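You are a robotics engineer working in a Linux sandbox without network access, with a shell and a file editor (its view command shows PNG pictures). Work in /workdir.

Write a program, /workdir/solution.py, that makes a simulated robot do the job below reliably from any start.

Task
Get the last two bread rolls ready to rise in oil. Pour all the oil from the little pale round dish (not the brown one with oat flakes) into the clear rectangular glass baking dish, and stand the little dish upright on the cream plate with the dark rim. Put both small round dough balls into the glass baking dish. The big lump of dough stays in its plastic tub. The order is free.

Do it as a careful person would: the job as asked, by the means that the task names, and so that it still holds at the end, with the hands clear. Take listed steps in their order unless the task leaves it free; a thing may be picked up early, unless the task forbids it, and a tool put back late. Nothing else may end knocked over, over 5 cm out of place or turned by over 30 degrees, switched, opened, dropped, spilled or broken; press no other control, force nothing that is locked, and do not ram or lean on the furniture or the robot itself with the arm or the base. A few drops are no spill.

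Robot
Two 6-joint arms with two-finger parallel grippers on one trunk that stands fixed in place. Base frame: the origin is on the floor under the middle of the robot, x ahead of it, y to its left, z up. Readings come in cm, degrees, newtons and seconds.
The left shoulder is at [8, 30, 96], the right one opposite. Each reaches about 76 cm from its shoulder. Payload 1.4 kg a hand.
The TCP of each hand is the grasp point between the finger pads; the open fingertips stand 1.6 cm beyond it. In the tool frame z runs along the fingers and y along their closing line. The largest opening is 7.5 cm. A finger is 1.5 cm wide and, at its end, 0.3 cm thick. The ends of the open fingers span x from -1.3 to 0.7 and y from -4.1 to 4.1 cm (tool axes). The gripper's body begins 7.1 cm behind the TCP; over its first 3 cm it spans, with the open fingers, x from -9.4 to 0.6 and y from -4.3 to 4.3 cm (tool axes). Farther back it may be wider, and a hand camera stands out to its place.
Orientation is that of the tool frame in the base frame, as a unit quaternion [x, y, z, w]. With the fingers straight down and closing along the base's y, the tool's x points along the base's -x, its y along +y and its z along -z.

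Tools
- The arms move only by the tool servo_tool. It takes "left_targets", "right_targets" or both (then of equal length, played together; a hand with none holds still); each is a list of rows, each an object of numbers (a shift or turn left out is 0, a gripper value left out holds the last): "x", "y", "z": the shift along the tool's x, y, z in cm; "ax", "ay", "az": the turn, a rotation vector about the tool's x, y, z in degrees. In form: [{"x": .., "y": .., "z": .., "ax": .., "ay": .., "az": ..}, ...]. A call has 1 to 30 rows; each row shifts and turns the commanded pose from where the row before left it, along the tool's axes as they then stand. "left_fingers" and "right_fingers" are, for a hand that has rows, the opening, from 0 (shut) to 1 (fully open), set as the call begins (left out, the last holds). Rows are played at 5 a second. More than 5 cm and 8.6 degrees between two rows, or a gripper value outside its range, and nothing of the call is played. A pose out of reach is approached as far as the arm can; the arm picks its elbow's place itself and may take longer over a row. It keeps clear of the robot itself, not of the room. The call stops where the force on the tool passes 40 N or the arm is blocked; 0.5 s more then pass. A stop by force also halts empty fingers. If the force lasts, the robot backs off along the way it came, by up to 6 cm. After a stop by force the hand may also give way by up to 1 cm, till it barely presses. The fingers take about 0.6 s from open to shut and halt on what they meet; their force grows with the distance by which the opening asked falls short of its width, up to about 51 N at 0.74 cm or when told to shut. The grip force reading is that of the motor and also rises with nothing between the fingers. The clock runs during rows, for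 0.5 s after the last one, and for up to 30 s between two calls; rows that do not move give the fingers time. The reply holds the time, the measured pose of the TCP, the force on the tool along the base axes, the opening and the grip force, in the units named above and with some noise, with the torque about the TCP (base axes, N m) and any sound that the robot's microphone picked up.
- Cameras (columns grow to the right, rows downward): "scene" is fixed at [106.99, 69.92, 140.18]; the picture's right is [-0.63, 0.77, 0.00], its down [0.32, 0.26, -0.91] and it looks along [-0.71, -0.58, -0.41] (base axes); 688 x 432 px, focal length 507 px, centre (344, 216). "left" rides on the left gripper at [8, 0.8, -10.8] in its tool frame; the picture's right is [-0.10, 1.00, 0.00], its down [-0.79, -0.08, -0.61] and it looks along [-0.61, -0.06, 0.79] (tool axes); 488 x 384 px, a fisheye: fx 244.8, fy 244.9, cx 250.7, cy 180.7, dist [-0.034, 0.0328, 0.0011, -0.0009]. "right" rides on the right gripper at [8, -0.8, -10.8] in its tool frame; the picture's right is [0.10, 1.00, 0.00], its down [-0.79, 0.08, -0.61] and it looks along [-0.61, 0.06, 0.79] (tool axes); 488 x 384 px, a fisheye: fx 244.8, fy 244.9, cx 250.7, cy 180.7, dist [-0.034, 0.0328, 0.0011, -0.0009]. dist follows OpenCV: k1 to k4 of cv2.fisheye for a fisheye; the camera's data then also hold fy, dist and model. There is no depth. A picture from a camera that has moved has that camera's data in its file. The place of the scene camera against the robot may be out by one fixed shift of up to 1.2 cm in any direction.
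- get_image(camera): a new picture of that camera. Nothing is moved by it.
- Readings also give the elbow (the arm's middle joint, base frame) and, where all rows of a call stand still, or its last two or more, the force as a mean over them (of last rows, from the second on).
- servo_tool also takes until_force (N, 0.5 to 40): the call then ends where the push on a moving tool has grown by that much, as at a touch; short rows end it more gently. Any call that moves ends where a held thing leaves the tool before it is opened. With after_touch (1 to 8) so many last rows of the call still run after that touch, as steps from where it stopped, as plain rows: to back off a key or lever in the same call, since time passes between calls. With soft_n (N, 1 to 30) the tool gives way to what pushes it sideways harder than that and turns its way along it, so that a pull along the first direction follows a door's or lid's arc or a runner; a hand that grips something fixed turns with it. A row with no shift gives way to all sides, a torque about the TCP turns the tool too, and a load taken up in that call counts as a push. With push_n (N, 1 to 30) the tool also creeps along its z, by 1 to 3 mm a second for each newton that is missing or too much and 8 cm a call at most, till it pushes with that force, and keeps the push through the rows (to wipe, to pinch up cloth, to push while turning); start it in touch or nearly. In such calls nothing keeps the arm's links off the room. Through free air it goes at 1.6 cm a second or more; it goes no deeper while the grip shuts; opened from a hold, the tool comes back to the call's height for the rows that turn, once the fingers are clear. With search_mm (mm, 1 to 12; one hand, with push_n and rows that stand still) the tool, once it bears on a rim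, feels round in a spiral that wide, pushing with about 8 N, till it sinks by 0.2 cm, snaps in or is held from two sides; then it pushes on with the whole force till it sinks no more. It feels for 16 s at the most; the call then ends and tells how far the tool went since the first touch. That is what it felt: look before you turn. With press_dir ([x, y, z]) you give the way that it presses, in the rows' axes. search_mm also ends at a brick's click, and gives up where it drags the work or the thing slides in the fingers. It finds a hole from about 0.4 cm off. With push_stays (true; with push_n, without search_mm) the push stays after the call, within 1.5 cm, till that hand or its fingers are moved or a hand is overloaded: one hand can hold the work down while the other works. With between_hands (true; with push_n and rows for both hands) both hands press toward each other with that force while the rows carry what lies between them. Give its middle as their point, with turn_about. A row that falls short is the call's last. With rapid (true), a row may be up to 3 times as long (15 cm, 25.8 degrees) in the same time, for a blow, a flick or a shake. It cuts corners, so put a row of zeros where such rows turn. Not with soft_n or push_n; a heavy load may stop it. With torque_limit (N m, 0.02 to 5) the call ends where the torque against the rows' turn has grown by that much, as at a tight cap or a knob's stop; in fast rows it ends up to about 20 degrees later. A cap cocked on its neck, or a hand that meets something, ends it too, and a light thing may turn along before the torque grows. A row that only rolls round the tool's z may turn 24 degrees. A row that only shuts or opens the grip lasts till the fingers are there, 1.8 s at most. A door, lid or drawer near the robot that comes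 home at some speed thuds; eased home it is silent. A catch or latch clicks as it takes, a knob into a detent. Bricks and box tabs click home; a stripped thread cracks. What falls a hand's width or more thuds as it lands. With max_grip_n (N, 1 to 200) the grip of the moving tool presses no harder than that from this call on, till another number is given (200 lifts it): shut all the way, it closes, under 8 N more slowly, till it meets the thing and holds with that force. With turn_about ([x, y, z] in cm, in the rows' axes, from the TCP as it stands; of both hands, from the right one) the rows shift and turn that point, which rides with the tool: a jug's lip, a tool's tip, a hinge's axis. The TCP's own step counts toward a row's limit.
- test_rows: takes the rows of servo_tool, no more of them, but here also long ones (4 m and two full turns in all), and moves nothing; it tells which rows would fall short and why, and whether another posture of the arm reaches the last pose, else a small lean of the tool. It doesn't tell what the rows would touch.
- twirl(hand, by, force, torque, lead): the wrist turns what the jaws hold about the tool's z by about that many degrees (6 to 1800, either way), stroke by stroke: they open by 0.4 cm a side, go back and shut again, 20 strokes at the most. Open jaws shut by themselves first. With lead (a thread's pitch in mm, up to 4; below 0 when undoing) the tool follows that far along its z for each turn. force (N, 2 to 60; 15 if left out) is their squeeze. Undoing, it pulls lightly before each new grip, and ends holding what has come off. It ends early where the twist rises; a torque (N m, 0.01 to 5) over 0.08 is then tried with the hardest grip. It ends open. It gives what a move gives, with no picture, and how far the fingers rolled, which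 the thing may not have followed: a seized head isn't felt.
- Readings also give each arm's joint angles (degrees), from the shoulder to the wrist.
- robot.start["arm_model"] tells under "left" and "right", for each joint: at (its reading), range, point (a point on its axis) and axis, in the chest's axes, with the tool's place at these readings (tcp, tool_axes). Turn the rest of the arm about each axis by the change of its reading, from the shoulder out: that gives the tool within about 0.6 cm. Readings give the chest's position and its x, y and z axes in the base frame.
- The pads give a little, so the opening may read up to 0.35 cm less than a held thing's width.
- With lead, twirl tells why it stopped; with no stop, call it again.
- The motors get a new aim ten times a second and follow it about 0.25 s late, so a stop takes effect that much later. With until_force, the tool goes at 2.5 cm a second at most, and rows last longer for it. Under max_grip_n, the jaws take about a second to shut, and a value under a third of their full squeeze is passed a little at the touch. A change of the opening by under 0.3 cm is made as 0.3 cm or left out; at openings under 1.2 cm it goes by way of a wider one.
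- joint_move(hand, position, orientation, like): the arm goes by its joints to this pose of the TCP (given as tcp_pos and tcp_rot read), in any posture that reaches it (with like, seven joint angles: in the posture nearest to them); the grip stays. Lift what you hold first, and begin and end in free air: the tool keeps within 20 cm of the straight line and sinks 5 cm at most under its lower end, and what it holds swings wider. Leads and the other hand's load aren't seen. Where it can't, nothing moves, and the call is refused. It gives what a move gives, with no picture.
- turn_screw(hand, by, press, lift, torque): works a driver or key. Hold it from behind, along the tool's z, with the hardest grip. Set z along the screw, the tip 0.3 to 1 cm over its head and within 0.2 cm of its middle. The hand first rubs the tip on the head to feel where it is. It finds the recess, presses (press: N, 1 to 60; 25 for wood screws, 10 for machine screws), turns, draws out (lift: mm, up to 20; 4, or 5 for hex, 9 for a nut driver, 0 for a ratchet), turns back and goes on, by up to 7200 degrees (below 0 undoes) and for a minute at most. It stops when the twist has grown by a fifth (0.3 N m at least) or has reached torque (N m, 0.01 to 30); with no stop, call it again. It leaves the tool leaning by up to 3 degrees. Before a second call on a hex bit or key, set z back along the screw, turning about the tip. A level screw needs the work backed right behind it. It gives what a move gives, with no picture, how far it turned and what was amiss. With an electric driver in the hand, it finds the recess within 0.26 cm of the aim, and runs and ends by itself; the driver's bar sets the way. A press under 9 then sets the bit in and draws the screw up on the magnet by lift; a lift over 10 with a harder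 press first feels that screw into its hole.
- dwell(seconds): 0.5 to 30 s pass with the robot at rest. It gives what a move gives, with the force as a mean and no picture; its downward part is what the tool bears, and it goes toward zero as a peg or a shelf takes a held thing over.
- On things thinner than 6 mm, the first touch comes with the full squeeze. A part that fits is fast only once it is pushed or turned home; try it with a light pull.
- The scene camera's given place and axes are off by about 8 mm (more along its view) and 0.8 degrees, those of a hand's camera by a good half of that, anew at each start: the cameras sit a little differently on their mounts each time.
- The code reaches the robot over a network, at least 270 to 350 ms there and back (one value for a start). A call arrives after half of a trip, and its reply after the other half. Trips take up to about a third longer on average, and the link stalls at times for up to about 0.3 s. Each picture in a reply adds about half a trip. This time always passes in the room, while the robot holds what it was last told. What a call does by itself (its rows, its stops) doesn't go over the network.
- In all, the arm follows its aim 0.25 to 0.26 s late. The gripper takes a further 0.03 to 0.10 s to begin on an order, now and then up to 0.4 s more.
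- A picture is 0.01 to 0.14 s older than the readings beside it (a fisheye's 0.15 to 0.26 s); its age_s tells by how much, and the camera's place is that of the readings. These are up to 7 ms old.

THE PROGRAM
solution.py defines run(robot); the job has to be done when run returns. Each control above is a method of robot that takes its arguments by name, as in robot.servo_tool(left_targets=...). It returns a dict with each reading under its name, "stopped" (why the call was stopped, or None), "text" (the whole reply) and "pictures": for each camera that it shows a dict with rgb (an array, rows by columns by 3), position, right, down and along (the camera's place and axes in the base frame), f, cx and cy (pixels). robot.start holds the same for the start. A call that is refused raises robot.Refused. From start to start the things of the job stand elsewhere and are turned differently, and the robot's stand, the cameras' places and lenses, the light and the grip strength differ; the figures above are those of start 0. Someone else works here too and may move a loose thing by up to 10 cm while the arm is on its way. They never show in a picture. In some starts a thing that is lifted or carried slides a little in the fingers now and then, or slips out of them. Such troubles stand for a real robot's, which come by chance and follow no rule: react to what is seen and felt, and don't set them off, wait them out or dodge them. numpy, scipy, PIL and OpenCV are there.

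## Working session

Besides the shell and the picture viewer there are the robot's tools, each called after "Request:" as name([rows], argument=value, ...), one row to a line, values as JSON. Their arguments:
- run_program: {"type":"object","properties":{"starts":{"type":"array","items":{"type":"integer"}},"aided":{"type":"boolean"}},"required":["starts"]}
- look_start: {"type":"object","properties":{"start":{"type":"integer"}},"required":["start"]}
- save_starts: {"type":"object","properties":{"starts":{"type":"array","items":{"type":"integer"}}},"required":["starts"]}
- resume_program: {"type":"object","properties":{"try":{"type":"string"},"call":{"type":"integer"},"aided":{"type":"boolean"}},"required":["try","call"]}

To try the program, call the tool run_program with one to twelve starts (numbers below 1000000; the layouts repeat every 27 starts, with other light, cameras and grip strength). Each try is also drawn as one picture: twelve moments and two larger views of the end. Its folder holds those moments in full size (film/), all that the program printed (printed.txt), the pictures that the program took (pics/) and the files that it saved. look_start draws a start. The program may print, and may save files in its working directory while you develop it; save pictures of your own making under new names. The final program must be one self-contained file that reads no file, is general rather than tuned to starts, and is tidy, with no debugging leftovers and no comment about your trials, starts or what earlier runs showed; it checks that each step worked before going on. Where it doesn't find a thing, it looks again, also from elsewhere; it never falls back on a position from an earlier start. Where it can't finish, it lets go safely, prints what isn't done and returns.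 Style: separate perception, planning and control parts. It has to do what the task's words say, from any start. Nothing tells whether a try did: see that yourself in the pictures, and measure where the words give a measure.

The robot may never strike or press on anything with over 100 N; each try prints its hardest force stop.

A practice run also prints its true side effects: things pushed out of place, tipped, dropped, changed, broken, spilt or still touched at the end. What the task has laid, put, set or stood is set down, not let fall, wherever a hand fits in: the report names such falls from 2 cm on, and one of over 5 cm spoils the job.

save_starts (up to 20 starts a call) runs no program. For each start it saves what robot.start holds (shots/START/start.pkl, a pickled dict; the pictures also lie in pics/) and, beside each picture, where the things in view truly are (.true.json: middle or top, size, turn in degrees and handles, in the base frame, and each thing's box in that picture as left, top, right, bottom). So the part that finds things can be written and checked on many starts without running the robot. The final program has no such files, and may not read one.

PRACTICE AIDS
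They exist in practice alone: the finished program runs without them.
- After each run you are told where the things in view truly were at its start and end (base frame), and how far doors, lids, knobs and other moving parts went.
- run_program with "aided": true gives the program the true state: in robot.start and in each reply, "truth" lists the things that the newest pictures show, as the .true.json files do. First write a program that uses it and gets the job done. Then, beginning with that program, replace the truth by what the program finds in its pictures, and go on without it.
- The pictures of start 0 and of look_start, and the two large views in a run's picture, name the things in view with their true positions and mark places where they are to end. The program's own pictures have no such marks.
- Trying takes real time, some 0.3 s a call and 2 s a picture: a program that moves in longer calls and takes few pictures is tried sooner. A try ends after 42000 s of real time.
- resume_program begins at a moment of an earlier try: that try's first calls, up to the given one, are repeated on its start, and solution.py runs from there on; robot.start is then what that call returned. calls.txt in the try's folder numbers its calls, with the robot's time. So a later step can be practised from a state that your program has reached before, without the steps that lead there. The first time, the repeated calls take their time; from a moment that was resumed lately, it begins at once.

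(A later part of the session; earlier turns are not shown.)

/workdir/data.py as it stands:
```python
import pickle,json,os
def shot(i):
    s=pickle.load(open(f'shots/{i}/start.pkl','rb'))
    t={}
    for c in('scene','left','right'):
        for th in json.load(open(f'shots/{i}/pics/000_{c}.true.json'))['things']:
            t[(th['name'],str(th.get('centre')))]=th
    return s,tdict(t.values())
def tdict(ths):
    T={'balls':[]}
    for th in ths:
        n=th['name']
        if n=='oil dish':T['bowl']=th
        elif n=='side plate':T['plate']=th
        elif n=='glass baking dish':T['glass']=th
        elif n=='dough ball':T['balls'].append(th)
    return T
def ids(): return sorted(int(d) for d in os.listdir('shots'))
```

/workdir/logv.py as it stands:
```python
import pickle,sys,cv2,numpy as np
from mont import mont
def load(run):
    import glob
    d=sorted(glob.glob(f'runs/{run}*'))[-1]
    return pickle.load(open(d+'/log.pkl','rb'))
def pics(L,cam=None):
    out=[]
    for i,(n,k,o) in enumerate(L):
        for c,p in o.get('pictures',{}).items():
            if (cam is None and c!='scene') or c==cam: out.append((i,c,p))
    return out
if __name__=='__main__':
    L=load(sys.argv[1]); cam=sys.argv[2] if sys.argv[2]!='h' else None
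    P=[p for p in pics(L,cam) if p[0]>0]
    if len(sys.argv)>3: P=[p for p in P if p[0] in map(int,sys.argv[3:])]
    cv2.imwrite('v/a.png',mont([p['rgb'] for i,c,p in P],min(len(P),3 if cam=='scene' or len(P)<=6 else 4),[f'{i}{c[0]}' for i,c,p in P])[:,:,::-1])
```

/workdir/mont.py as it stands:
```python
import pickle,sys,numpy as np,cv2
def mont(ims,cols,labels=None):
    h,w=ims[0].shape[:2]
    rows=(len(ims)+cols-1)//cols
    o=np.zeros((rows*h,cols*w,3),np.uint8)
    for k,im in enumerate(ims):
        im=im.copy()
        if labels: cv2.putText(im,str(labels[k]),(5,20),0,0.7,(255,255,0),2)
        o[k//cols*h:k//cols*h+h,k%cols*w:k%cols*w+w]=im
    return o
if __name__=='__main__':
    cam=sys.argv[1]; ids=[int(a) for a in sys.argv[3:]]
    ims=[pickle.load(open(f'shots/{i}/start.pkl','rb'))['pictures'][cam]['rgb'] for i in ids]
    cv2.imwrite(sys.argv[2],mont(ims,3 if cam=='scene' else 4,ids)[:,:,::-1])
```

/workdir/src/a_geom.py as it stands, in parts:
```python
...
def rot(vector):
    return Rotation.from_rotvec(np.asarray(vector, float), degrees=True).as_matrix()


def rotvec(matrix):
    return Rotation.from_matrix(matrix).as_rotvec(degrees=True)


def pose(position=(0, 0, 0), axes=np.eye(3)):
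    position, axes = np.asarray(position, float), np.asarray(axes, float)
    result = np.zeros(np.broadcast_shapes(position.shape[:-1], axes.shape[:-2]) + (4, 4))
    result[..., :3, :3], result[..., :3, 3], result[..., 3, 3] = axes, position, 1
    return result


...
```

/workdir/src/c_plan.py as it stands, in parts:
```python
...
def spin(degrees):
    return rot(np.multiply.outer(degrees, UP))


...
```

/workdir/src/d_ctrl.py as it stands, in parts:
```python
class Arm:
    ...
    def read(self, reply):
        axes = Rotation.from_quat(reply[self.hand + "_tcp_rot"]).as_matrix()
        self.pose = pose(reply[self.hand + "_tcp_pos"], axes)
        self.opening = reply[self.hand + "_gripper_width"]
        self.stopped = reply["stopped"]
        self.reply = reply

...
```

```bash
cd /workdir && cat > tags.py <<'E'
import sys,cv2,numpy as np
from logv import load
from mont import mont
def tagged(L,tags=None,cams=None):
    out=[]
    for i,(n,k,o) in enumerate(L):
        if n!='get_image': continue
        for c,p in o['pictures'].items():
            if (tags is None or k.get('tag') in tags) and (cams is None or c in cams): out.append((i,k.get('tag'),c,p,o.get('truth')))
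    return out
if __name__=='__main__':
    L=load(sys.argv[1]); P=tagged(L,sys.argv[2].split(','),['left','right'] if len(sys.argv)<4 else sys.argv[3].split(','))
    P=P[:12]
    cv2.imwrite('v/a.png',mont([p[3]['rgb'] for p in P],min(len(P),3 if len(P)<=9 else 4),[f'{p[0]} {p[1]}' for p in P])[:,:,::-1])
E
python3 tags.py 007_start0 survey_glass,survey_bowl,bowl_hover,bowl_near,bowl_at,bowl_pinched,bowl_lifted,pour0; cat runs/007_start0/dbg.txt | cut -c1-230 | head -40
```

```text
TRUTH first bowl [36.1, 9.3, 91.5] 0 balls [[55.9, 51.1, 91.5], [43.0, 50.9, 91.5]] glass [51. 30.  0.] plate [57.  5.]
  left t=3.0 aim [ 33.16  33.62 115.  ] lag [-0.01 -0.04 -0.38] [-0.    1.09  0.05] open 7.49 F [-1.2, -0.5, -3.8] 
TRUTH survey_glass bowl [36.1, 9.3, 91.5] 0 balls [[55.9, 51.1, 91.5], [43.0, 50.9, 91.5]] glass [51. 30.  0.] plate [57.  5.]
  left t=5.6 aim [ 28.  46. 112.] lag [0.02 0.   0.26] [ 0.64 -0.42  0.11] open 7.49 F [-0.4, -1.5, -0.5] 
  right t=11.5 aim [ 33.06   5.33 110.  ] lag [-0.1  -0.18  0.29] [ 0.55  0.06 -0.42] open 7.49 F [-5.1, -6.4, -6.7] 
TRUTH survey_bowl bowl [36.1, 9.3, 91.5] 0 balls [[55.9, 51.1, 91.5], [43.0, 50.9, 91.5]] glass [51. 30.  0.] plate [57.  5.]
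{('left', -1): 14.0, ('left', 1): 14.1, ('right', -1): 10.7, ('right', 1): 10.9}
  right t=18.9 aim [ 28. -46. 112.] lag [-0.16  0.04 -0.11] [-0.03  0.17 -0.11] open 7.49 F [-2.4, 4.7, -6.1] 
pick left 1 67.5 4.302478834598515
  left t=23.1 aim [ 33.38  12.38 102.05] lag [-0.08 -0.04 -0.23] [-0.36  0.34 -0.22] open 2.61 F [-0.2, 3.4, -0.8] 
  left t=24.5 aim [32.61 13.57 98.36] lag [-0.06 -0.13 -0.07] [-0.21  0.51 -0.12] open 2.61 F [0.6, -3.9, 2.9] 
TRUTH bowl_hover bowl [36.1, 9.3, 91.5] 0 balls [[55.9, 51.1, 91.5], [43.0, 50.9, 91.5]] glass [51. 30.  0.] plate [57.  5.]
  left t=26.8 aim [33.03 12.92 95.46] lag [-0.02 -0.18  0.28] [-0.68 -0.06 -0.11] open 2.61 F [-0.2, 0.4, 1.9] 
  left t=27.9 aim [33.05 13.11 95.19] lag [-0.05 -0.19  0.19] [-0.73  0.11 -0.3 ] open 2.61 F [-1.6, 3.8, -0.3] 
TRUTH bowl_near bowl [36.1, 9.3, 91.5] 0 balls [[55.9, 51.1, 91.5], [43.0, 50.9, 91.5]] glass [51. 30.  0.] plate [57.  5.]
  left t=30.4 aim [33.39 12.63 93.14] lag [-0.1  -0.12  0.24] [-0.54  0.34 -0.48] open 2.61 F [-1.0, 0.2, 1.3] 
  left t=31.6 aim [33.49 12.5  92.81] lag [-0.05 -0.05  0.26] [ 0.03  0.05 -0.22] open 2.61 F [0.1, 0.2, 1.2] 
TRUTH bowl_at bowl [36.1, 9.3, 91.5] 0 balls [[55.9, 51.1, 91.5], [43.0, 50.9, 91.5]] glass [51. 30.  0.] plate [57.  5.]
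  left t=34.1 aim [33.49 12.5  92.81] lag [-0.07  0.01  0.13] [-0.02  0.05 -0.13] open 0.31 F [0.8, -1.6, 2.1] 
TRUTH bowl_pinched bowl [35.9, 8.6, 92.0] 14 balls [[55.9, 51.1, 91.5], [43.0, 50.9, 91.5]] glass [51. 30.  0.] plate [57.  5.]
  left t=37.8 aim [ 33.38  12.38 100.75] lag [-0.3   0.32 -0.9 ] [ 1.59  1.57 -0.14] open 0.31 F [0.1, 0.1, -3.0] 
TRUTH bowl_lifted bowl [35.4, 8.8, 98.7] 12 balls [[55.9, 51.1, 91.5], [43.0, 50.9, 91.5]] glass [51. 30.  0.] plate [57.  5.]
pour [ 55.    30.    40.01   0.01 -95.  ] 9.152412453525404
  left t=44.5 aim [ 49.52  36.17 100.75] lag [-0.87 -0.23 -0.97] [ 0.16  2.44 -0.25] open 0.31 F [-4.8, -1.1, -3.4] 
TRUTH pour0 bowl [51.7, 33.5, 99.2] 12 balls [[55.9, 51.1, 91.5], [43.0, 50.9, 91.5]] glass [51. 30.  0.] plate [57.  5.]
  left t=49.5 aim [ 50.6  35.8 103.3] lag [-0.44 -0.13 -0.54] [-0.36  1.34 -0.45] open 0.31 F [-2.3, 1.2, -2.8] 
TRUTH pour28 bowl [52.4, 34.0, 100.3] 29 balls [[55.9, 51.1, 91.5], [43.0, 50.9, 91.5]] glass [51. 30.  0.] plate [57.  5.]
  left t=59.9 aim [ 53.78  26.98 105.27] lag [-0.13  0.3  -0.05] [-0.29  0.37  0.8 ] open 0.27 F [0.2, 0.1, 0.7] 
TRUTH pour_end bowl [53.9, 30.5, 103.4] 112 balls [[55.9, 51.1, 91.5], [43.0, 50.9, 91.5]] glass [51. 30.  0.] plate [57.  5.]
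  left t=69.4 aim [ 49.52  36.17 100.75] lag [-0.36 -0.15 -0.88] [ 0.48  2.33 -0.25] open 0.27 F [5.6, -0.6, 1.4] 
place [57.   5.  93.4] 4.664886092961034
  left t=73.0 aim [ 55.95   8.97 100.95] lag [-0.33  0.42 -0.44] [0.88 0.9  0.28] open 0.27 F [-5.1, 2.1, -2.0] 
TRUTH plate_high bowl [56.7, 5.1, 99.7] 14 balls [[55.9, 51.1, 91.5], [43.0, 50.9, 91.5]] glass [51. 30.  0.] plate [57.  5.]
  left t=74.9 aim [55.95  8.97 96.95] lag [-0.4   0.34 -0.04] [0.88 0.9  0.28] open 0.27 F [-0.3, 0.9, 1.2] 
TRUTH plate_hover bowl [56.7, 5.1, 96.1] 14 balls [[55.9, 51.1, 91.5], [43.0, 50.9, 91.5]] glass [51. 30.  0.] plate [57.  5.]
  left t=78.4 aim [56.35  8.63 93.49] lag [-0.33  0.29 -0.11] [0.91 0.88 0.14] open 0.27 F [-0.3, -0.2, 0.5] 
TRUTH plate_at bowl [57.1, 4.6, 92.7] 15 balls [[55.9, 51.1, 91.5], [43.0, 50.9, 91.5]] glass [51. 30.  0.] plate [57.  5.]
  left t=80.6 aim [56.35  8.63 93.49] lag [-0.32  0.29 -0.11] [0.91 0.88 0.14] open 2.57 F [-2.7, 1.6, 0.6] 
  left t=83.0 aim [55.82 10.13 97.79] lag [-0.04 -0.06 -0.77] [0.32 0.7  0.17] open 2.57 F [-3.9, 0.6, -3.1] 
TRUTH plate_left bowl [57.5, 4.5, 91.9] 0 balls [[55.9, 51.1, 91.5], [43.0, 50.9, 91.5]] glass [51. 30.  0.] plate [57.  5.]
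```

View /workdir/v/a.png

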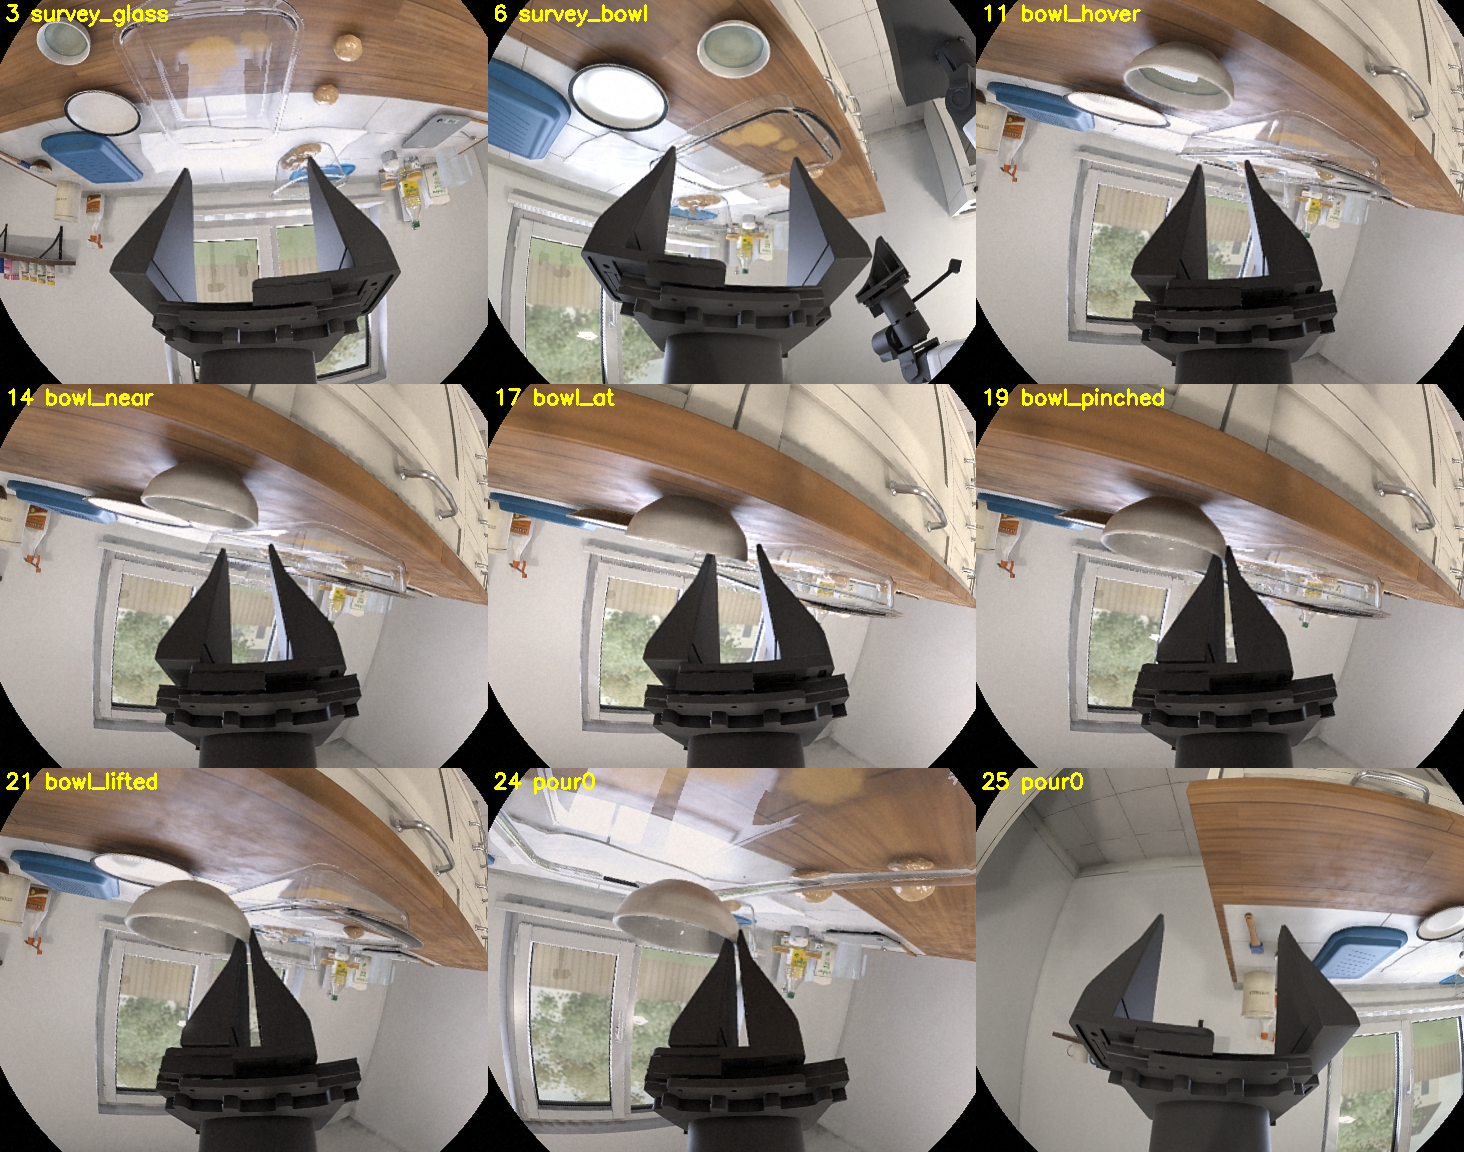

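```bash
cd /workdir && cat > multi.py <<'E'
import sys,cv2,numpy as np,glob
from logv import load
from mont import mont
from tags import tagged
pat=sys.argv[1]; tags=sys.argv[2].split(','); cams=['left','right'] if len(sys.argv)<4 else sys.argv[3].split(',')
ims=[];lab=[]
for d in sorted(glob.glob(f'runs/{pat}*')):
    L=load(d[5:]); seen=set()
    for p in tagged(L,tags,cams):
        if p[1] in seen: continue
        seen.add(p[1]); ims.append(p[3]['rgb']); lab.append(d.split('start')[1]+' '+p[1])
cv2.imwrite('v/a.png',mont(ims[:16],3 if cams==['scene'] else 4,lab)[:,:,::-1])
E
python3 multi.py 007 survey_glass,survey_bowl; python3 - <<'E'
import json,glob,collections
S=collections.defaultdict(set)
for f in glob.glob('/workdir/shots/*/pics/000_scene.true.json'):
    for t in json.load(open(f))['things']: S[t['name']].add(str(t.get('size')))
for k,v in S.items(): print(k,len(v),sorted(v)[:6])
E
```

```text
oil dish 1 ['[8.5, 8.3, 3.0]']
glass baking dish 1 ['[39.4, 23.8, 5.5]']
side plate 1 ['[17.8, 17.8, 1.9]']
dough ball 1 ['None']
glass dish 1 ['[28.8, 18.2]']
right bench cupboard drawer 1 ['None']
middle bench cupboard drawer 1 ['None']
```

View /workdir/v/a.png

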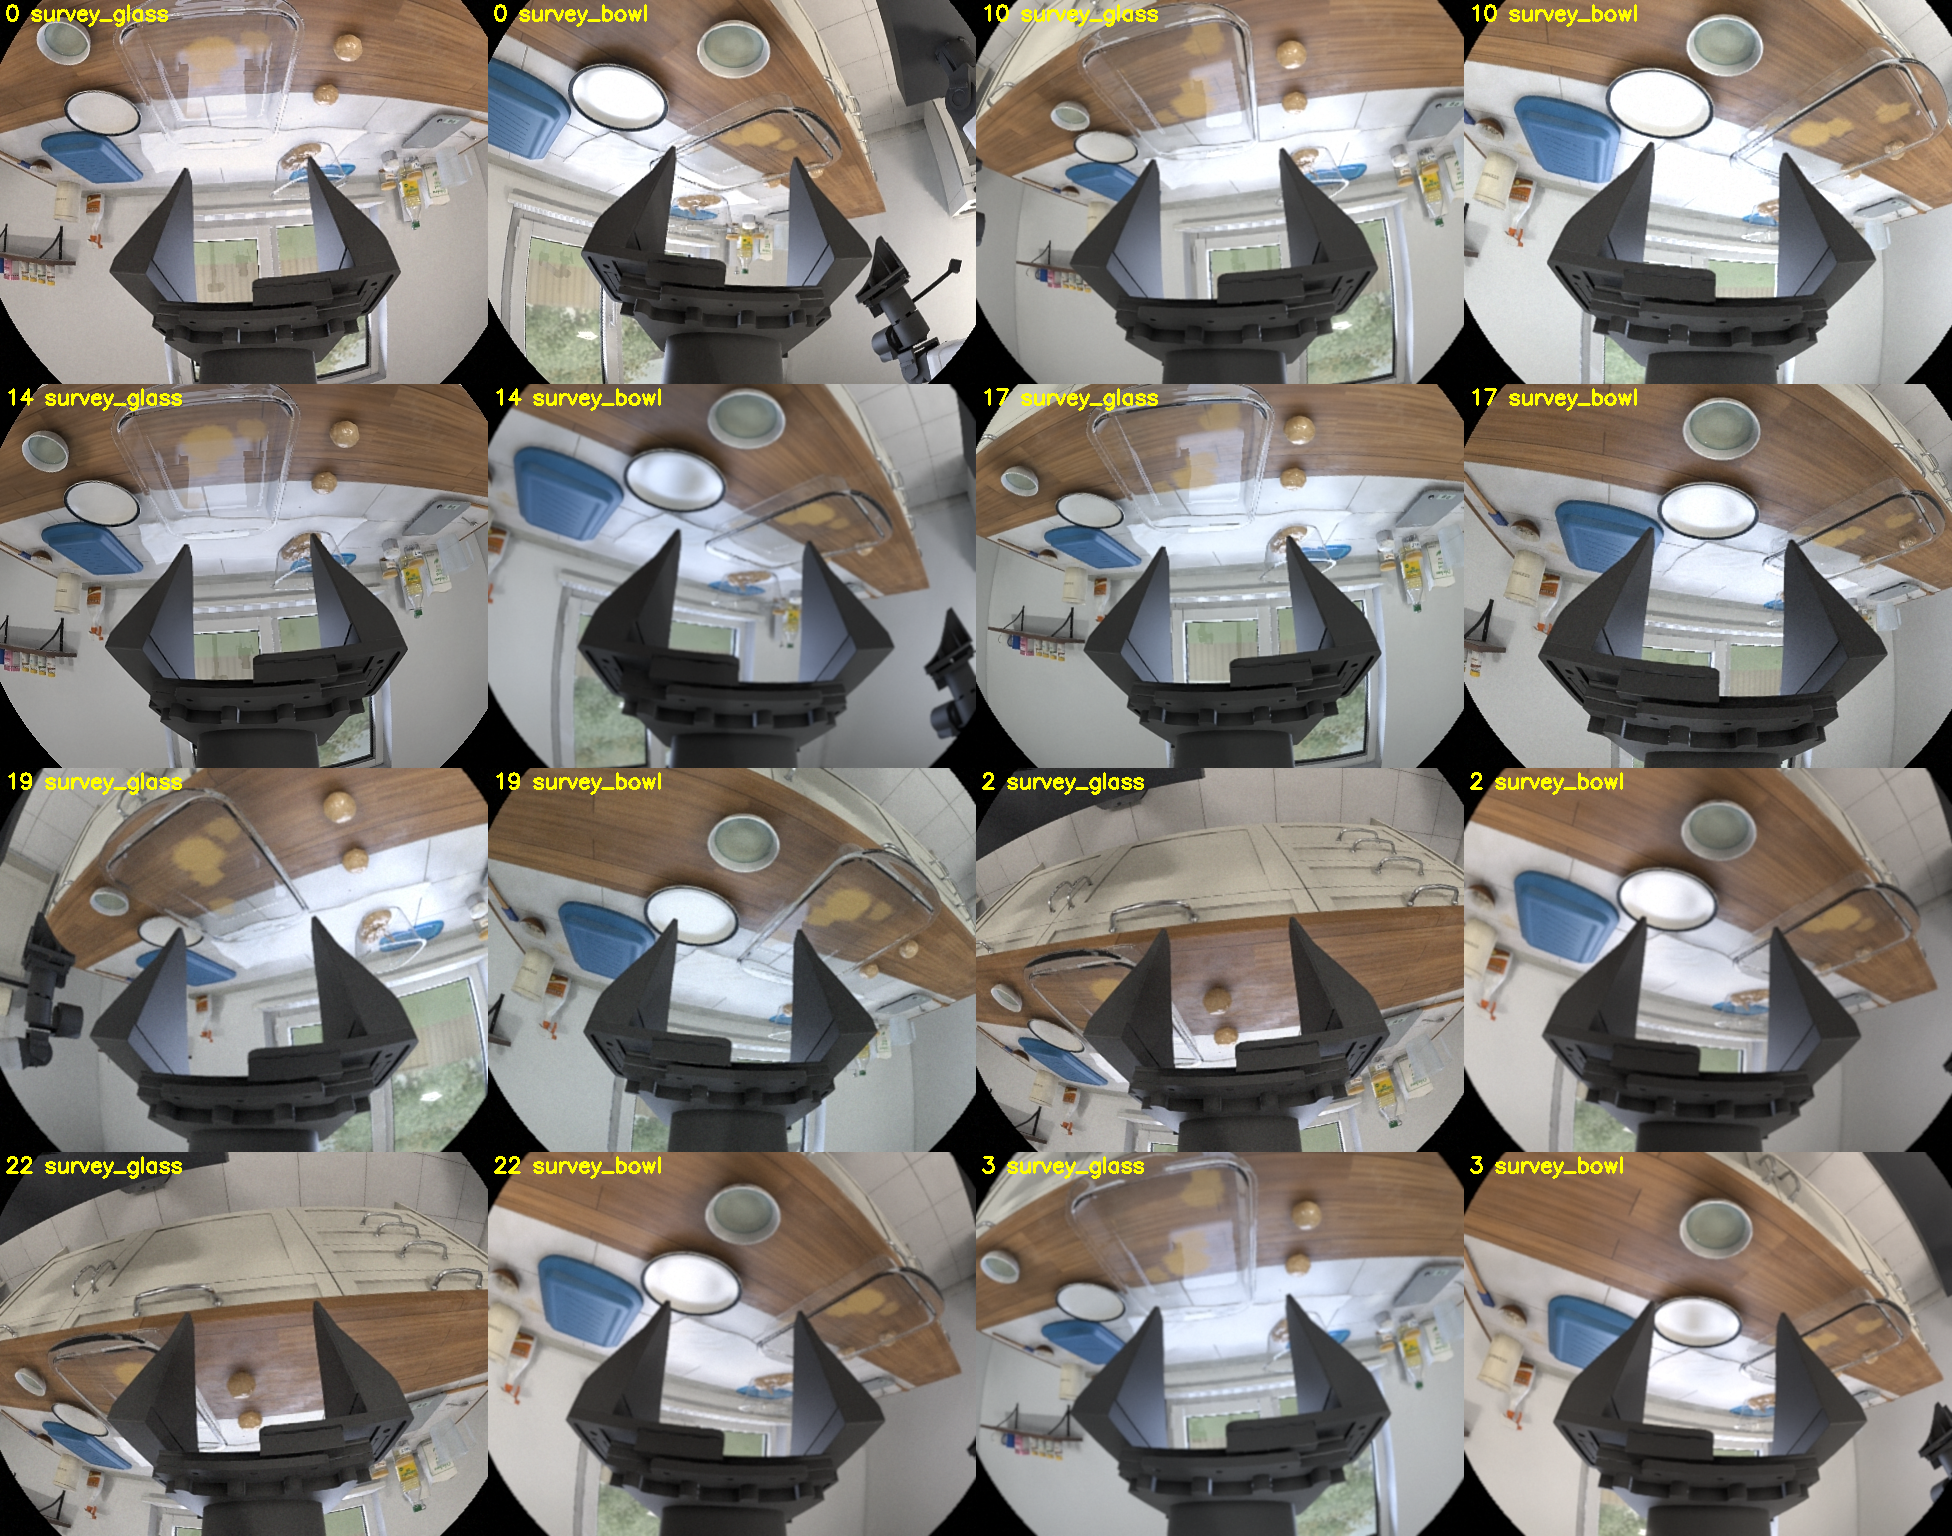

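```bash
cd /workdir && head -5 runs/007_start2/dbg.txt | cut -c1-250; head -5 runs/007_start22/dbg.txt | cut -c1-250; python3 - <<'E'
from logv import load
import numpy as np
for r in ('007_start2','007_start22'):
    import pickle
    L=pickle.load(open(f'runs/{r}/log.pkl','rb'))
    s=L[0][2]; print(s['left_tcp_pos'],s['left_tcp_rot'],s['left_joint angles'])
    for n,k,o in L[1:6]:
        if n=='servo_tool': print(o['text'][:700]);print(len(k.get('left_targets',[])))
E
```

```text
TRUTH first bowl [46.6, 0.8, 91.5] 0 balls [[60.9, 46.1, 91.5], [48.0, 45.9, 91.5]] glass [53.5 29.2 -5. ] plate [62.  0.]
  right t=2.5 aim [ 30.62 -30.01  99.  ] lag [ 0.01 -0.04 -0.29] [-0.    0.69 -0.23] open 7.50 F [-0.5, -0.5, -1.7] 
  left t=5.7 aim [ 35.61  33.24 115.  ] lag [-0.17  0.06 -0.07] [-0.08  0.28 -0.18] open 7.50 F [2.0, 1.5, 3.7] 
TRUTH survey_glass bowl [46.6, 0.8, 91.5] 0 balls [[60.9, 46.1, 91.5], [48.0, 45.9, 91.5]] glass [53.5 29.2 -5. ] plate [62.  0.]
  left t=8.7 aim [ 28.  46. 112.] lag [0.14 0.07 0.12] [ 0.48 -0.43  0.31] open 7.50 F [1.0, 0.0, 2.5] 
TRUTH first bowl [44.1, -7.0, 91.5] 0 balls [[60.9, 41.1, 91.5], [48.0, 40.9, 91.5]] glass [50.3 23.2  4. ] plate [62. -5.]
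  right t=2.4 aim [ 30.61 -29.98  99.  ] lag [-0.02 -0.04 -0.45] [ 0.11  0.92 -0.11] open 7.49 F [0.0, 0.2, -2.8] 
  left t=3.8 aim [ 32.3   29.52 115.  ] lag [ -7.63  14.87 -10.57] [ 0.81 28.79  1.16] open 7.49 F [3.1, 3.2, 1.6] 
TRUTH survey_glass bowl [44.1, -7.0, 91.5] 0 balls [[60.9, 41.1, 91.5], [48.0, 40.9, 91.5]] glass [50.3 23.2  4. ] plate [62. -5.]
  left t=6.5 aim [ 28.  46. 112.] lag [-0.34 -0.2   0.12] [-0.16 -0.09 -0.06] open 7.49 F [1.7, 1.6, 1.9] 
[23.66, 46.35, 103.48] [-0.003, 1.0, 0.006, -0.001] [-36.2, 1.3, 0.0, 90.8, 87.5, 90.6, -36.0]
time_s: 2.5
left_tcp_pos: [23.66, 46.35, 103.48]
left_tcp_rot: [-0.003, 1.0, 0.006, -0.001]
left_wrist_force: [0.9, -0.1, -0.6]
left_moment: [0.02, -0.01, -0.04]
left_gripper_width: 7.5
left_grasp_force: 0.0
left_joint angles: [-36.2, 1.3, 0.0, 90.8, 87.5, 90.6, -36.0]
left_elbow: [8.1, 31.51, 122.4]
right_tcp_pos: [30.63, -30.05, 98.71]
right_tcp_rot: [0.001, 1.0, 0.003, -0.005]
right_wrist_force: [-0.5, -0.5, -1.7]
right_moment: [0.01, -0.06, -0.05]
right_gripper_width: 7.5
right_grasp_force: 0.1
right_joint angles: [-0.3, 4.5, 0.0, 98.4, 77.7, 89.6, -0.2]
right_elbow: [10.1, -30.0, 122.3]
right joints allow a turn about the tool's z of: [120.0, -120.0]
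chest position: [0.0, 0.01, 96.0]
ch
0
time_s: 5.7
left_tcp_pos: [35.44, 33.3, 114.93]
left_tcp_rot: [-0.051, 0.961, 0.014, 0.273]
left_wrist_force: [2.0, 1.5, 3.7]
left_moment: [-0.02, 0.14, 0.02]
left_gripper_width: 7.5
left_grasp_force: 0.0
left_joint angles: [-6.5, -2.8, 0.0, 69.2, 82.0, 89.7, -0.3]
left_elbow: [6.71, 30.1, 122.4]
right_tcp_pos: [30.65, -30.06, 98.72]
right_tcp_rot: [0.001, 1.0, 0.003, -0.004]
right_wrist_force: [0.2, 0.4, -1.4]
right_moment: [0.0, -0.02, -0.01]
right_gripper_width: 7.5
right_grasp_force: 0.0
right_joint angles: [-0.3, 4.5, 0.0, 98.4, 77.7, 89.6, -0.3]
right_elbow: [10.1, -30.0, 122.3]
left joints allow a turn about the tool's z of: [120.0, -120.0]
chest position: [0.0, 0.01, 96.0]
chest axes
11
time_s: 8.7
left_tcp_pos: [28.14, 46.07, 112.12]
left_tcp_rot: [-0.038, 0.97, 0.05, 0.234]
left_wrist_force: [1.0, 0.0, 2.5]
left_moment: [0.05, 0.0, 0.08]
left_gripper_width: 7.5
left_grasp_force: 0.1
left_joint angles: [-37.8, -6.9, 0.0, 78.8, 82.4, 79.3, -30.9]
left_elbow: [5.1, 29.31, 122.19]
right_tcp_pos: [30.66, -30.06, 98.74]
right_tcp_rot: [0.001, 1.0, 0.003, -0.004]
right_wrist_force: [0.5, 1.1, -1.6]
right_moment: [-0.05, -0.03, -0.05]
right_gripper_width: 7.5
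right_grasp_force: 0.0
right_joint angles: [-0.3, 4.5, 0.0, 98.3, 77.7, 89.6, -0.3]
right_elbow: [10.1, -30.0, 122.3]
left joints allow a turn about the tool's z of: [90.0, -160.0]
chest position: [0.0, 0.01, 96.0]
chest axe
8
[23.64, 46.29, 103.43] [-0.002, 1.0, 0.004, -0.002] [-36.2, 1.4, 0.0, 90.8, 87.7, 90.5, -35.9]
time_s: 2.4
left_tcp_pos: [23.64, 46.29, 103.43]
left_tcp_rot: [-0.002, 1.0, 0.004, -0.002]
left_wrist_force: [0.3, 0.5, -0.5]
left_moment: [-0.02, 0.01, 0.01]
left_gripper_width: 7.49
left_grasp_force: 0.0
left_joint angles: [-36.2, 1.4, 0.0, 90.8, 87.7, 90.5, -35.9]
left_elbow: [8.11, 31.62, 122.4]
right_tcp_pos: [30.59, -30.02, 98.55]
right_tcp_rot: [0.0, 1.0, 0.004, -0.005]
right_wrist_force: [0.0, 0.2, -2.8]
right_moment: [0.03, -0.01, -0.02]
right_gripper_width: 7.49
right_grasp_force: 0.1
right_joint angles: [-0.2, 4.4, 0.0, 98.9, 77.3, 89.6, -0.3]
right_elbow: [10.01, -30.01, 122.29]
right joints allow a turn about the tool's z of: [120.0, -120.0]
chest position: [0.01, -0.01, 96.01]
0
time_s: 3.8
left_tcp_pos: [24.67, 44.39, 104.43]
left_tcp_rot: [0.0, 1.0, 0.005, 0.028]
left_wrist_force: [3.1, 3.2, 1.6]
left_moment: [0.06, 0.11, -0.01]
left_gripper_width: 7.49
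left_grasp_force: 0.0
left_joint angles: [-32.7, -1.1, 0.0, 90.4, 87.7, 88.7, -32.7]
left_elbow: [7.32, 30.81, 122.39]
left hand out of reach, approached as far as the arm can: row 3 (row 3: joint 4 at its end (1 is at the shoulder); short by 1.2 cm and 1.0 degrees)
right_tcp_pos: [30.6, -30.03, 98.56]
right_tcp_rot: [0.0, 1.0, 0.004, -0.005]
right_wrist_force: [0.2, -0.6, -2.3]
right_moment: [-0.02, 0.01, -0.01]
right_gripper_width: 7.49
right_grasp_force: 0.0
right_joint angles: [-0.3, 4.4, 0.0, 98.9, 77.3, 89.6,
11
time_s: 6.5
left_tcp_pos: [27.66, 45.8, 112.12]
left_tcp_rot: [-0.036, 0.971, 0.044, 0.231]
left_wrist_force: [1.7, 1.6, 1.9]
left_moment: [-0.02, 0.11, 0.05]
left_gripper_width: 7.49
left_grasp_force: 0.0
left_joint angles: [-38.2, -7.2, 0.0, 78.7, 83.6, 78.8, -31.5]
left_elbow: [5.01, 29.21, 122.2]
right_tcp_pos: [30.62, -30.02, 98.57]
right_tcp_rot: [0.0, 1.0, 0.004, -0.004]
right_wrist_force: [0.8, 0.8, -2.4]
right_moment: [0.0, -0.06, -0.02]
right_gripper_width: 7.49
right_grasp_force: 0.1
right_joint angles: [-0.3, 4.4, 0.0, 98.8, 77.3, 89.6, -0.3]
right_elbow: [10.01, -30.01, 122.29]
left joints allow a turn about the tool's z of: [90.0, -160.0]
chest position: [0.01, -0.01, 96.01]
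ch
7
```

```bash
cd /workdir && python3 - <<'E'
s=open('logv.py').read()
s=s.replace("d=sorted(glob.glob(f'runs/{run}*'))[-1]","d=(glob.glob(f'runs/{run}') or sorted(glob.glob(f'runs/{run}*')))[-1]")
open('logv.py','w').write(s)
E
python3 - <<'E'
import cv2,numpy as np,glob
from logv import load
from tags import tagged
from mont import mont
ims=[];lab=[]
for d in sorted(glob.glob('runs/007*')):
    L=load(d[5:])
    for p in tagged(L,['bowl_hover','bowl_at'],['left','right']):
        ims.append(cv2.resize(p[3]['rgb'][20:220,110:390],None,fx=1.7,fy=1.7,interpolation=cv2.INTER_CUBIC)); lab.append(d.split('start')[1]+' '+p[1])
cv2.imwrite('v/a.png',mont(ims[:16],4,lab)[:,:,::-1])
E
```

```text
(no output)
```

View /workdir/v/a.png

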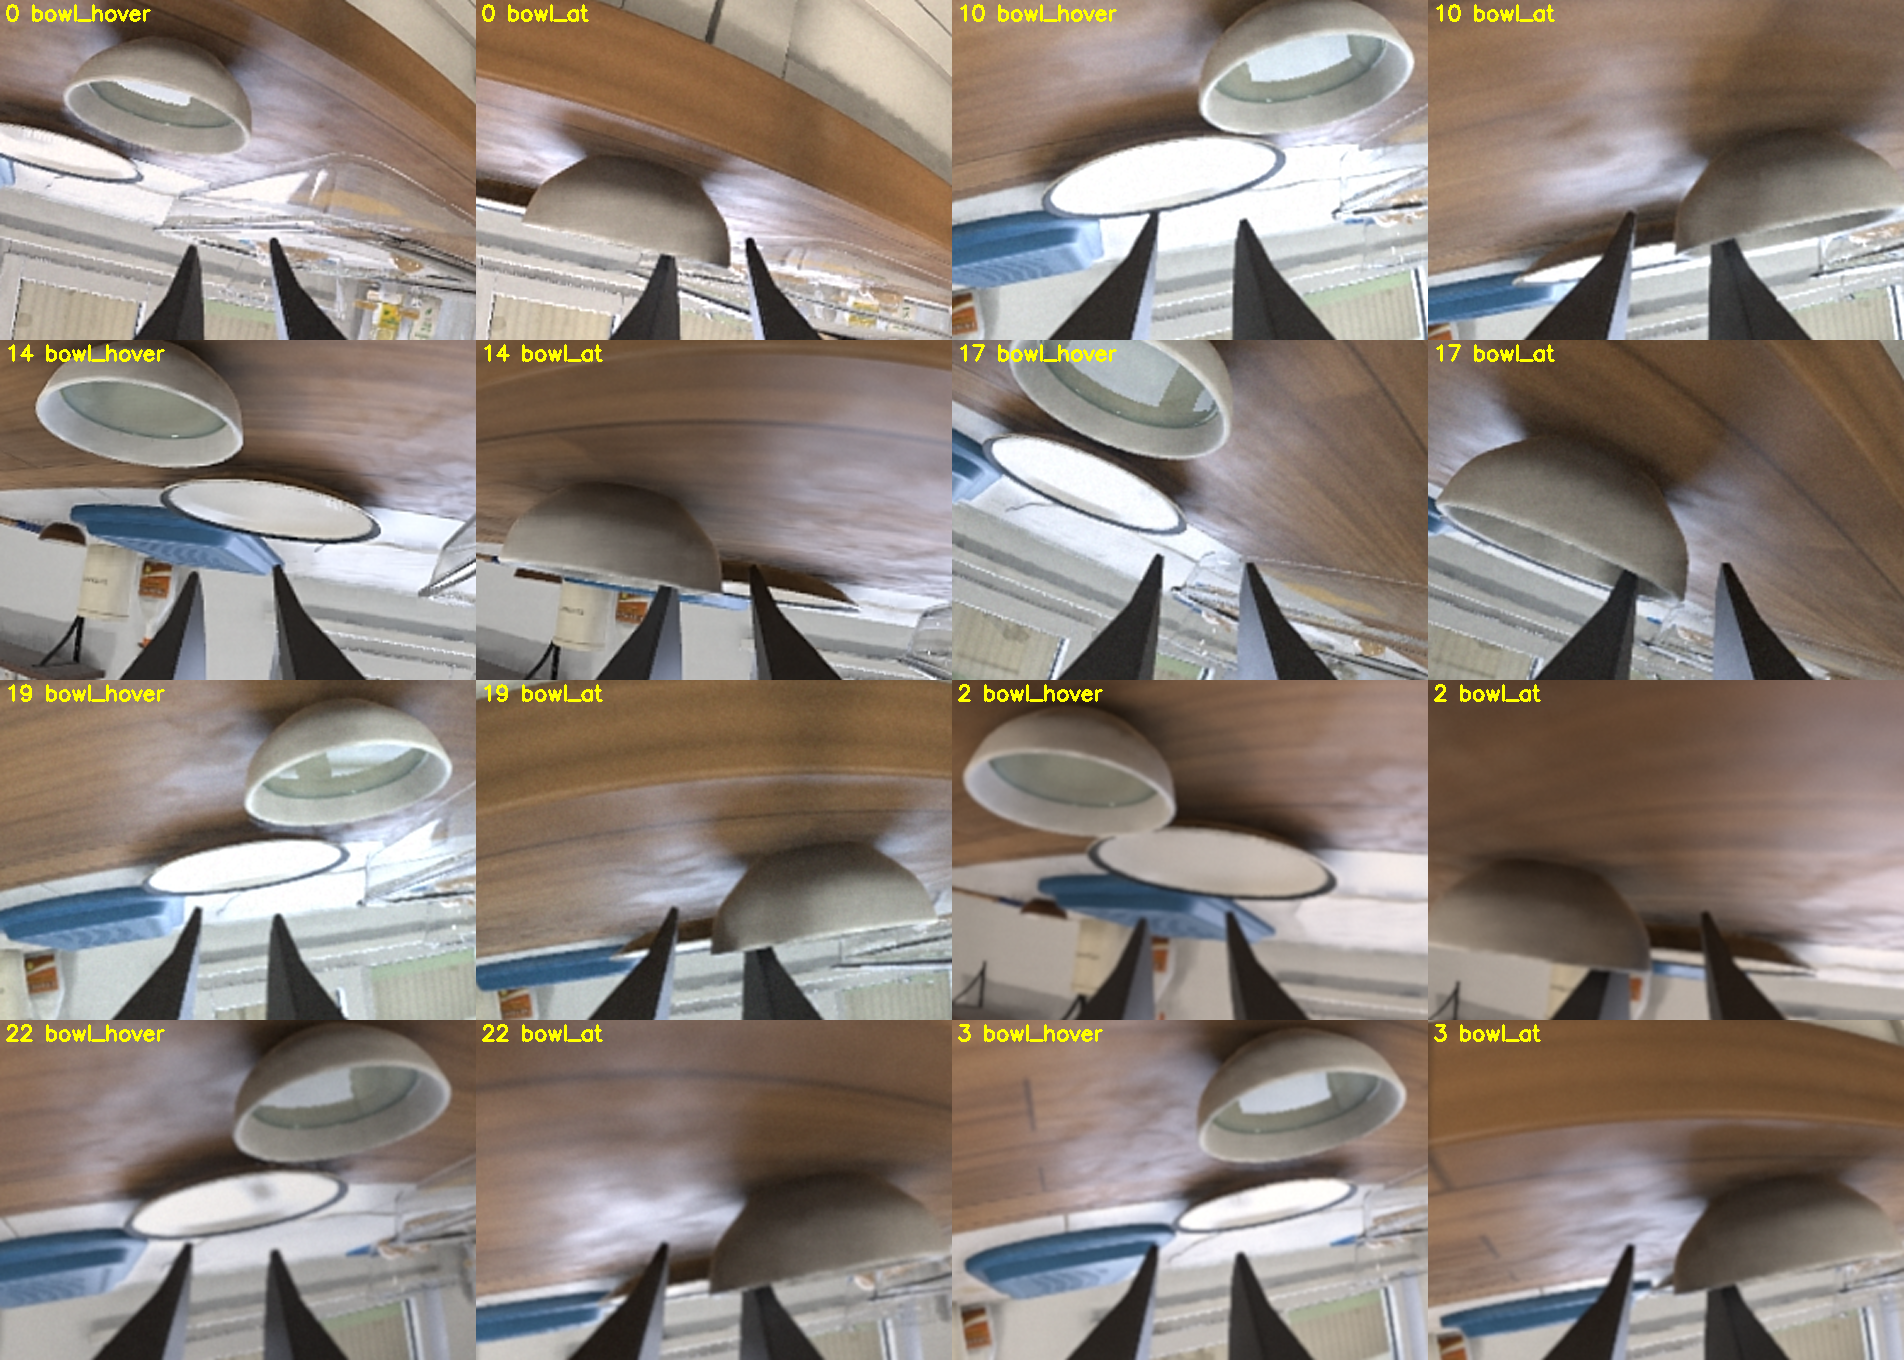

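```bash
cd /workdir && cat > src/b0_view.py <<'E'


class View:
    """One picture: its camera model, its colours and a map of its edges."""

    def __init__(self, picture):
        axes = np.column_stack([picture["right"], picture["down"], picture["along"]])
        self.frame = pose(picture["position"], rot(rotvec(axes)))
        self.focal = np.array([picture["f"], picture.get("fy", picture["f"])])
        self.centre = np.array([picture["cx"], picture["cy"]]) - 0.5
        self.fisheye = picture.get("dist")
        self.rgb = picture["rgb"]
        self.lab = cv2.cvtColor(self.rgb.astype(np.float32) / 255, cv2.COLOR_RGB2Lab)
        self.edges, self.blurred = thin_edges(self.lab), {}

    def project(self, points):
        local = (points - self.frame[:3, 3]) @ self.frame[:3, :3]
        radius = np.hypot(local[..., 0], local[..., 1]) + 1e-9
        if self.fisheye is None:
            scale = 1 / np.maximum(local[..., 2], 1e-3)
        else:
            angle = np.minimum(np.arctan2(radius, local[..., 2]), 1.6)
            scale = angle * np.polyval([*self.fisheye[::-1], 1], angle ** 2) / radius
        return local[..., :2] * scale[..., None] * self.focal + self.centre

    def match(self, segments, blur):
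        """For each short 3D segment, how well an edge runs along it: 1 at best, 0 by chance."""
        if blur not in self.blurred:
            self.blurred[blur] = cv2.GaussianBlur(self.edges, None, blur) * blur * np.sqrt(2 * np.pi)
        ends = self.project(segments)
        x, y = np.moveaxis(ends[..., 1, :] - ends[..., 0, :], -1, 0)
        found = sample(self.blurred[blur], ends.mean(-2))
        return (found[..., 0] * (y * y - x * x) - found[..., 1] * 2 * x * y) / (x * x + y * y + 1e-9)


def sample(image, pixels):
    flat = pixels.reshape(-1, pixels.shape[-2], 2).astype(np.float32)
    parts = [cv2.remap(image, part, None, cv2.INTER_LINEAR) for part in np.array_split(flat, len(flat) // 30000 + 1)]
    return np.concatenate(parts).reshape(pixels.shape[:-1] + image.shape[2:])


def thin_edges(lab, faint=1.2):
    """One-pixel colour edges as doubled-angle vectors, nearly independent of contrast."""
    smooth = cv2.GaussianBlur(lab * np.float32([1, 1.5, 1.5]), None, 0.9)
    dx, dy = (cv2.Sobel(smooth, -1, *order, scale=1 / 8) for order in ((1, 0), (0, 1)))
    doubled = (dx * dx - dy * dy + 2j * dx * dy).sum(-1)
    strength, angle = np.sqrt(np.abs(doubled)), np.angle(doubled)
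    pixels = np.dstack(np.meshgrid(np.arange(lab.shape[1]), np.arange(lab.shape[0])))
    step = np.dstack([np.cos(angle / 2), np.sin(angle / 2)])
    crest = (strength >= sample(strength, pixels + step)) & (strength > sample(strength, pixels - step))
    weight = crest * strength ** 2 / (strength ** 2 + faint ** 2)
    return np.dstack([weight * np.cos(angle), weight * np.sin(angle)]).astype(np.float32)


def climb(score, guess, spread, blurs=(3.0, 2.0, 1.2, 1.2), rounds=4, count=240):
    """Maximises score(batch of parameters, blur) by sampling round the best tenth so far."""
    random = np.random.default_rng(0)
    best, cover = np.array(guess, float), np.diag(np.square(spread))
    for blur in blurs:
        cover = cover * 2
        for _ in range(rounds):
            batch = best + random.standard_normal((count, len(best))) @ np.linalg.cholesky(cover + 1e-9 * np.eye(len(best))).T
            elite = batch[np.argsort(-score(batch, blur))[:count // 10]]
            cover = 0.3 * cover + 0.7 * (elite - best).T @ (elite - best) / len(elite)
            best = elite.mean(0)
    return best, float(score(best[None], blurs[-1])[0])


def segments_of(points):
    return np.stack([points[:-1], points[1:]], 1)


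def arc(radius, height, first=0.0, last=360.0, count=48):
    return segments_of(spin(np.linspace(first, last, count + 1)) @ np.array([radius, 0, height]))
E
cat > dev.py <<'E'
import numpy as np,cv2,glob,pickle,sys
np.set_printoptions(precision=2,suppress=True,linewidth=200)
from logv import load
from tags import tagged
from mont import mont
from data import tdict,shot
def build(*names):
    g={}
    import sys,types
    m=types.ModuleType('sol'); sys.modules['sol']=m
    exec('\n'.join(open(f'src/{n}.py').read() for n in names),m.__dict__)
    return m
def frames(pat,tags=None,cams=None):
    """yields dict per picture with the last readings"""
    for d in sorted(glob.glob(f'runs/{pat}')):
        try: L=pickle.load(open(d+'/log.pkl','rb'))
        except FileNotFoundError: continue
        last=L[0][2]; T={'balls':[]}
        for i,(n,k,o) in enumerate(L):
            if n in('servo_tool','dwell','joint_move'): last=o
            if n!='get_image': continue
            t=tdict(o.get('truth') or [])
            T=dict(T,**{a:b for a,b in t.items() if a!='balls' or len(b)==2})
            for c,p in o['pictures'].items():
                if (tags is None or k.get('tag') in tags) and (cams is None or c in cams):
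                    yield dict(run=d[5:],i=i,tag=k.get('tag'),cam=c,pic=p,T=T,read=last,name=d.split('start')[1]+' '+str(k.get('tag'))+' '+c[0])
def tcp(S,f,hand=None):
    from scipy.spatial.transform import Rotation
    h=hand or f['cam']
    return S.pose(f['read'][h+'_tcp_pos'],Rotation.from_quat(f['read'][h+'_tcp_rot']).as_matrix())
def dots(im,uv,sc=1,col=(0,255,0),off=(0,0)):
    for a,b in (uv-off+0.5)*sc-0.5:
        cv2.line(im,tuple(np.round(a*16).astype(int).tolist()),tuple(np.round((a+(b-a)*0.6)*16).astype(int).tolist()),col,1,cv2.LINE_AA,4)
def crop(rgb,uvs,size=150,sc=3,cols=((0,255,0),(255,0,0),(0,255,255))):
    c=uvs[0].reshape(-1,2); c=(c.min(0)+c.max(0))/2
    o=np.round(c-size/2).astype(int)
    im=cv2.warpAffine(rgb,np.float32([[sc,0,-o[0]*sc+(sc-1)/2],[0,sc,-o[1]*sc+(sc-1)/2]]),(int(size*sc),int(size*sc)),flags=cv2.INTER_CUBIC)
    for uv,col in zip(uvs,cols): dots(im,uv,sc,col,o)
    return im
def show(ims,cols,labels=None,name='a'): cv2.imwrite(f'v/{name}.png',mont(ims,cols,labels)[:,:,::-1])
E
python3 - <<'E'
from dev import *
import time
S=build('a_geom','c_plan','b0_view')
ims=[];lab=[]
for f in frames('007_start[02]',['bowl_hover','survey_glass','pour0'],['left','right','scene']):
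    t=time.time();V=S.View(f['pic']);print(time.time()-t, f['pic']['right'],f['pic']['position'])
    e=np.linalg.norm(V.edges,axis=-1); 
    im=np.dstack([e*255]*3).astype(np.uint8)[:384,:488] if f['cam']!='scene' else np.dstack([e*255]*3).astype(np.uint8)[48:432,100:588]
    ims.append(im);lab.append(f['name'])
show(ims[:9],3,lab)
E
```

```text
0.16340160369873047 [-0.05  1.    0.05] [ 20.79  32.6  119.75]
0.026448488235473633 [-0.48  0.86 -0.18] [20.81  6.87 98.98]
0.01999831199645996 [-0.59  0.79 -0.16] [ 37.8   28.01 100.77]
0.021438121795654297 [ 0.01  0.99 -0.12] [ 15.81 -45.21 118.1 ]
0.053585052490234375 [-0.63  0.77  0.  ] [106.99  69.92 140.18]
0.021726608276367188 [-0.02  1.    0.05] [ 23.02  32.64 119.89]
0.016491413116455078 [ 0.4   0.9  -0.19] [35.62 11.49 99.55]
0.018627405166625977 [-0.56  0.81 -0.17] [ 40.48  27.29 100.92]
0.017875194549560547 [ 0.01  0.99 -0.12] [ 15.82 -45.19 118.09]
0.03519034385681152 [-0.93  0.36  0.  ] [ 75.77  91.19 135.83]
```

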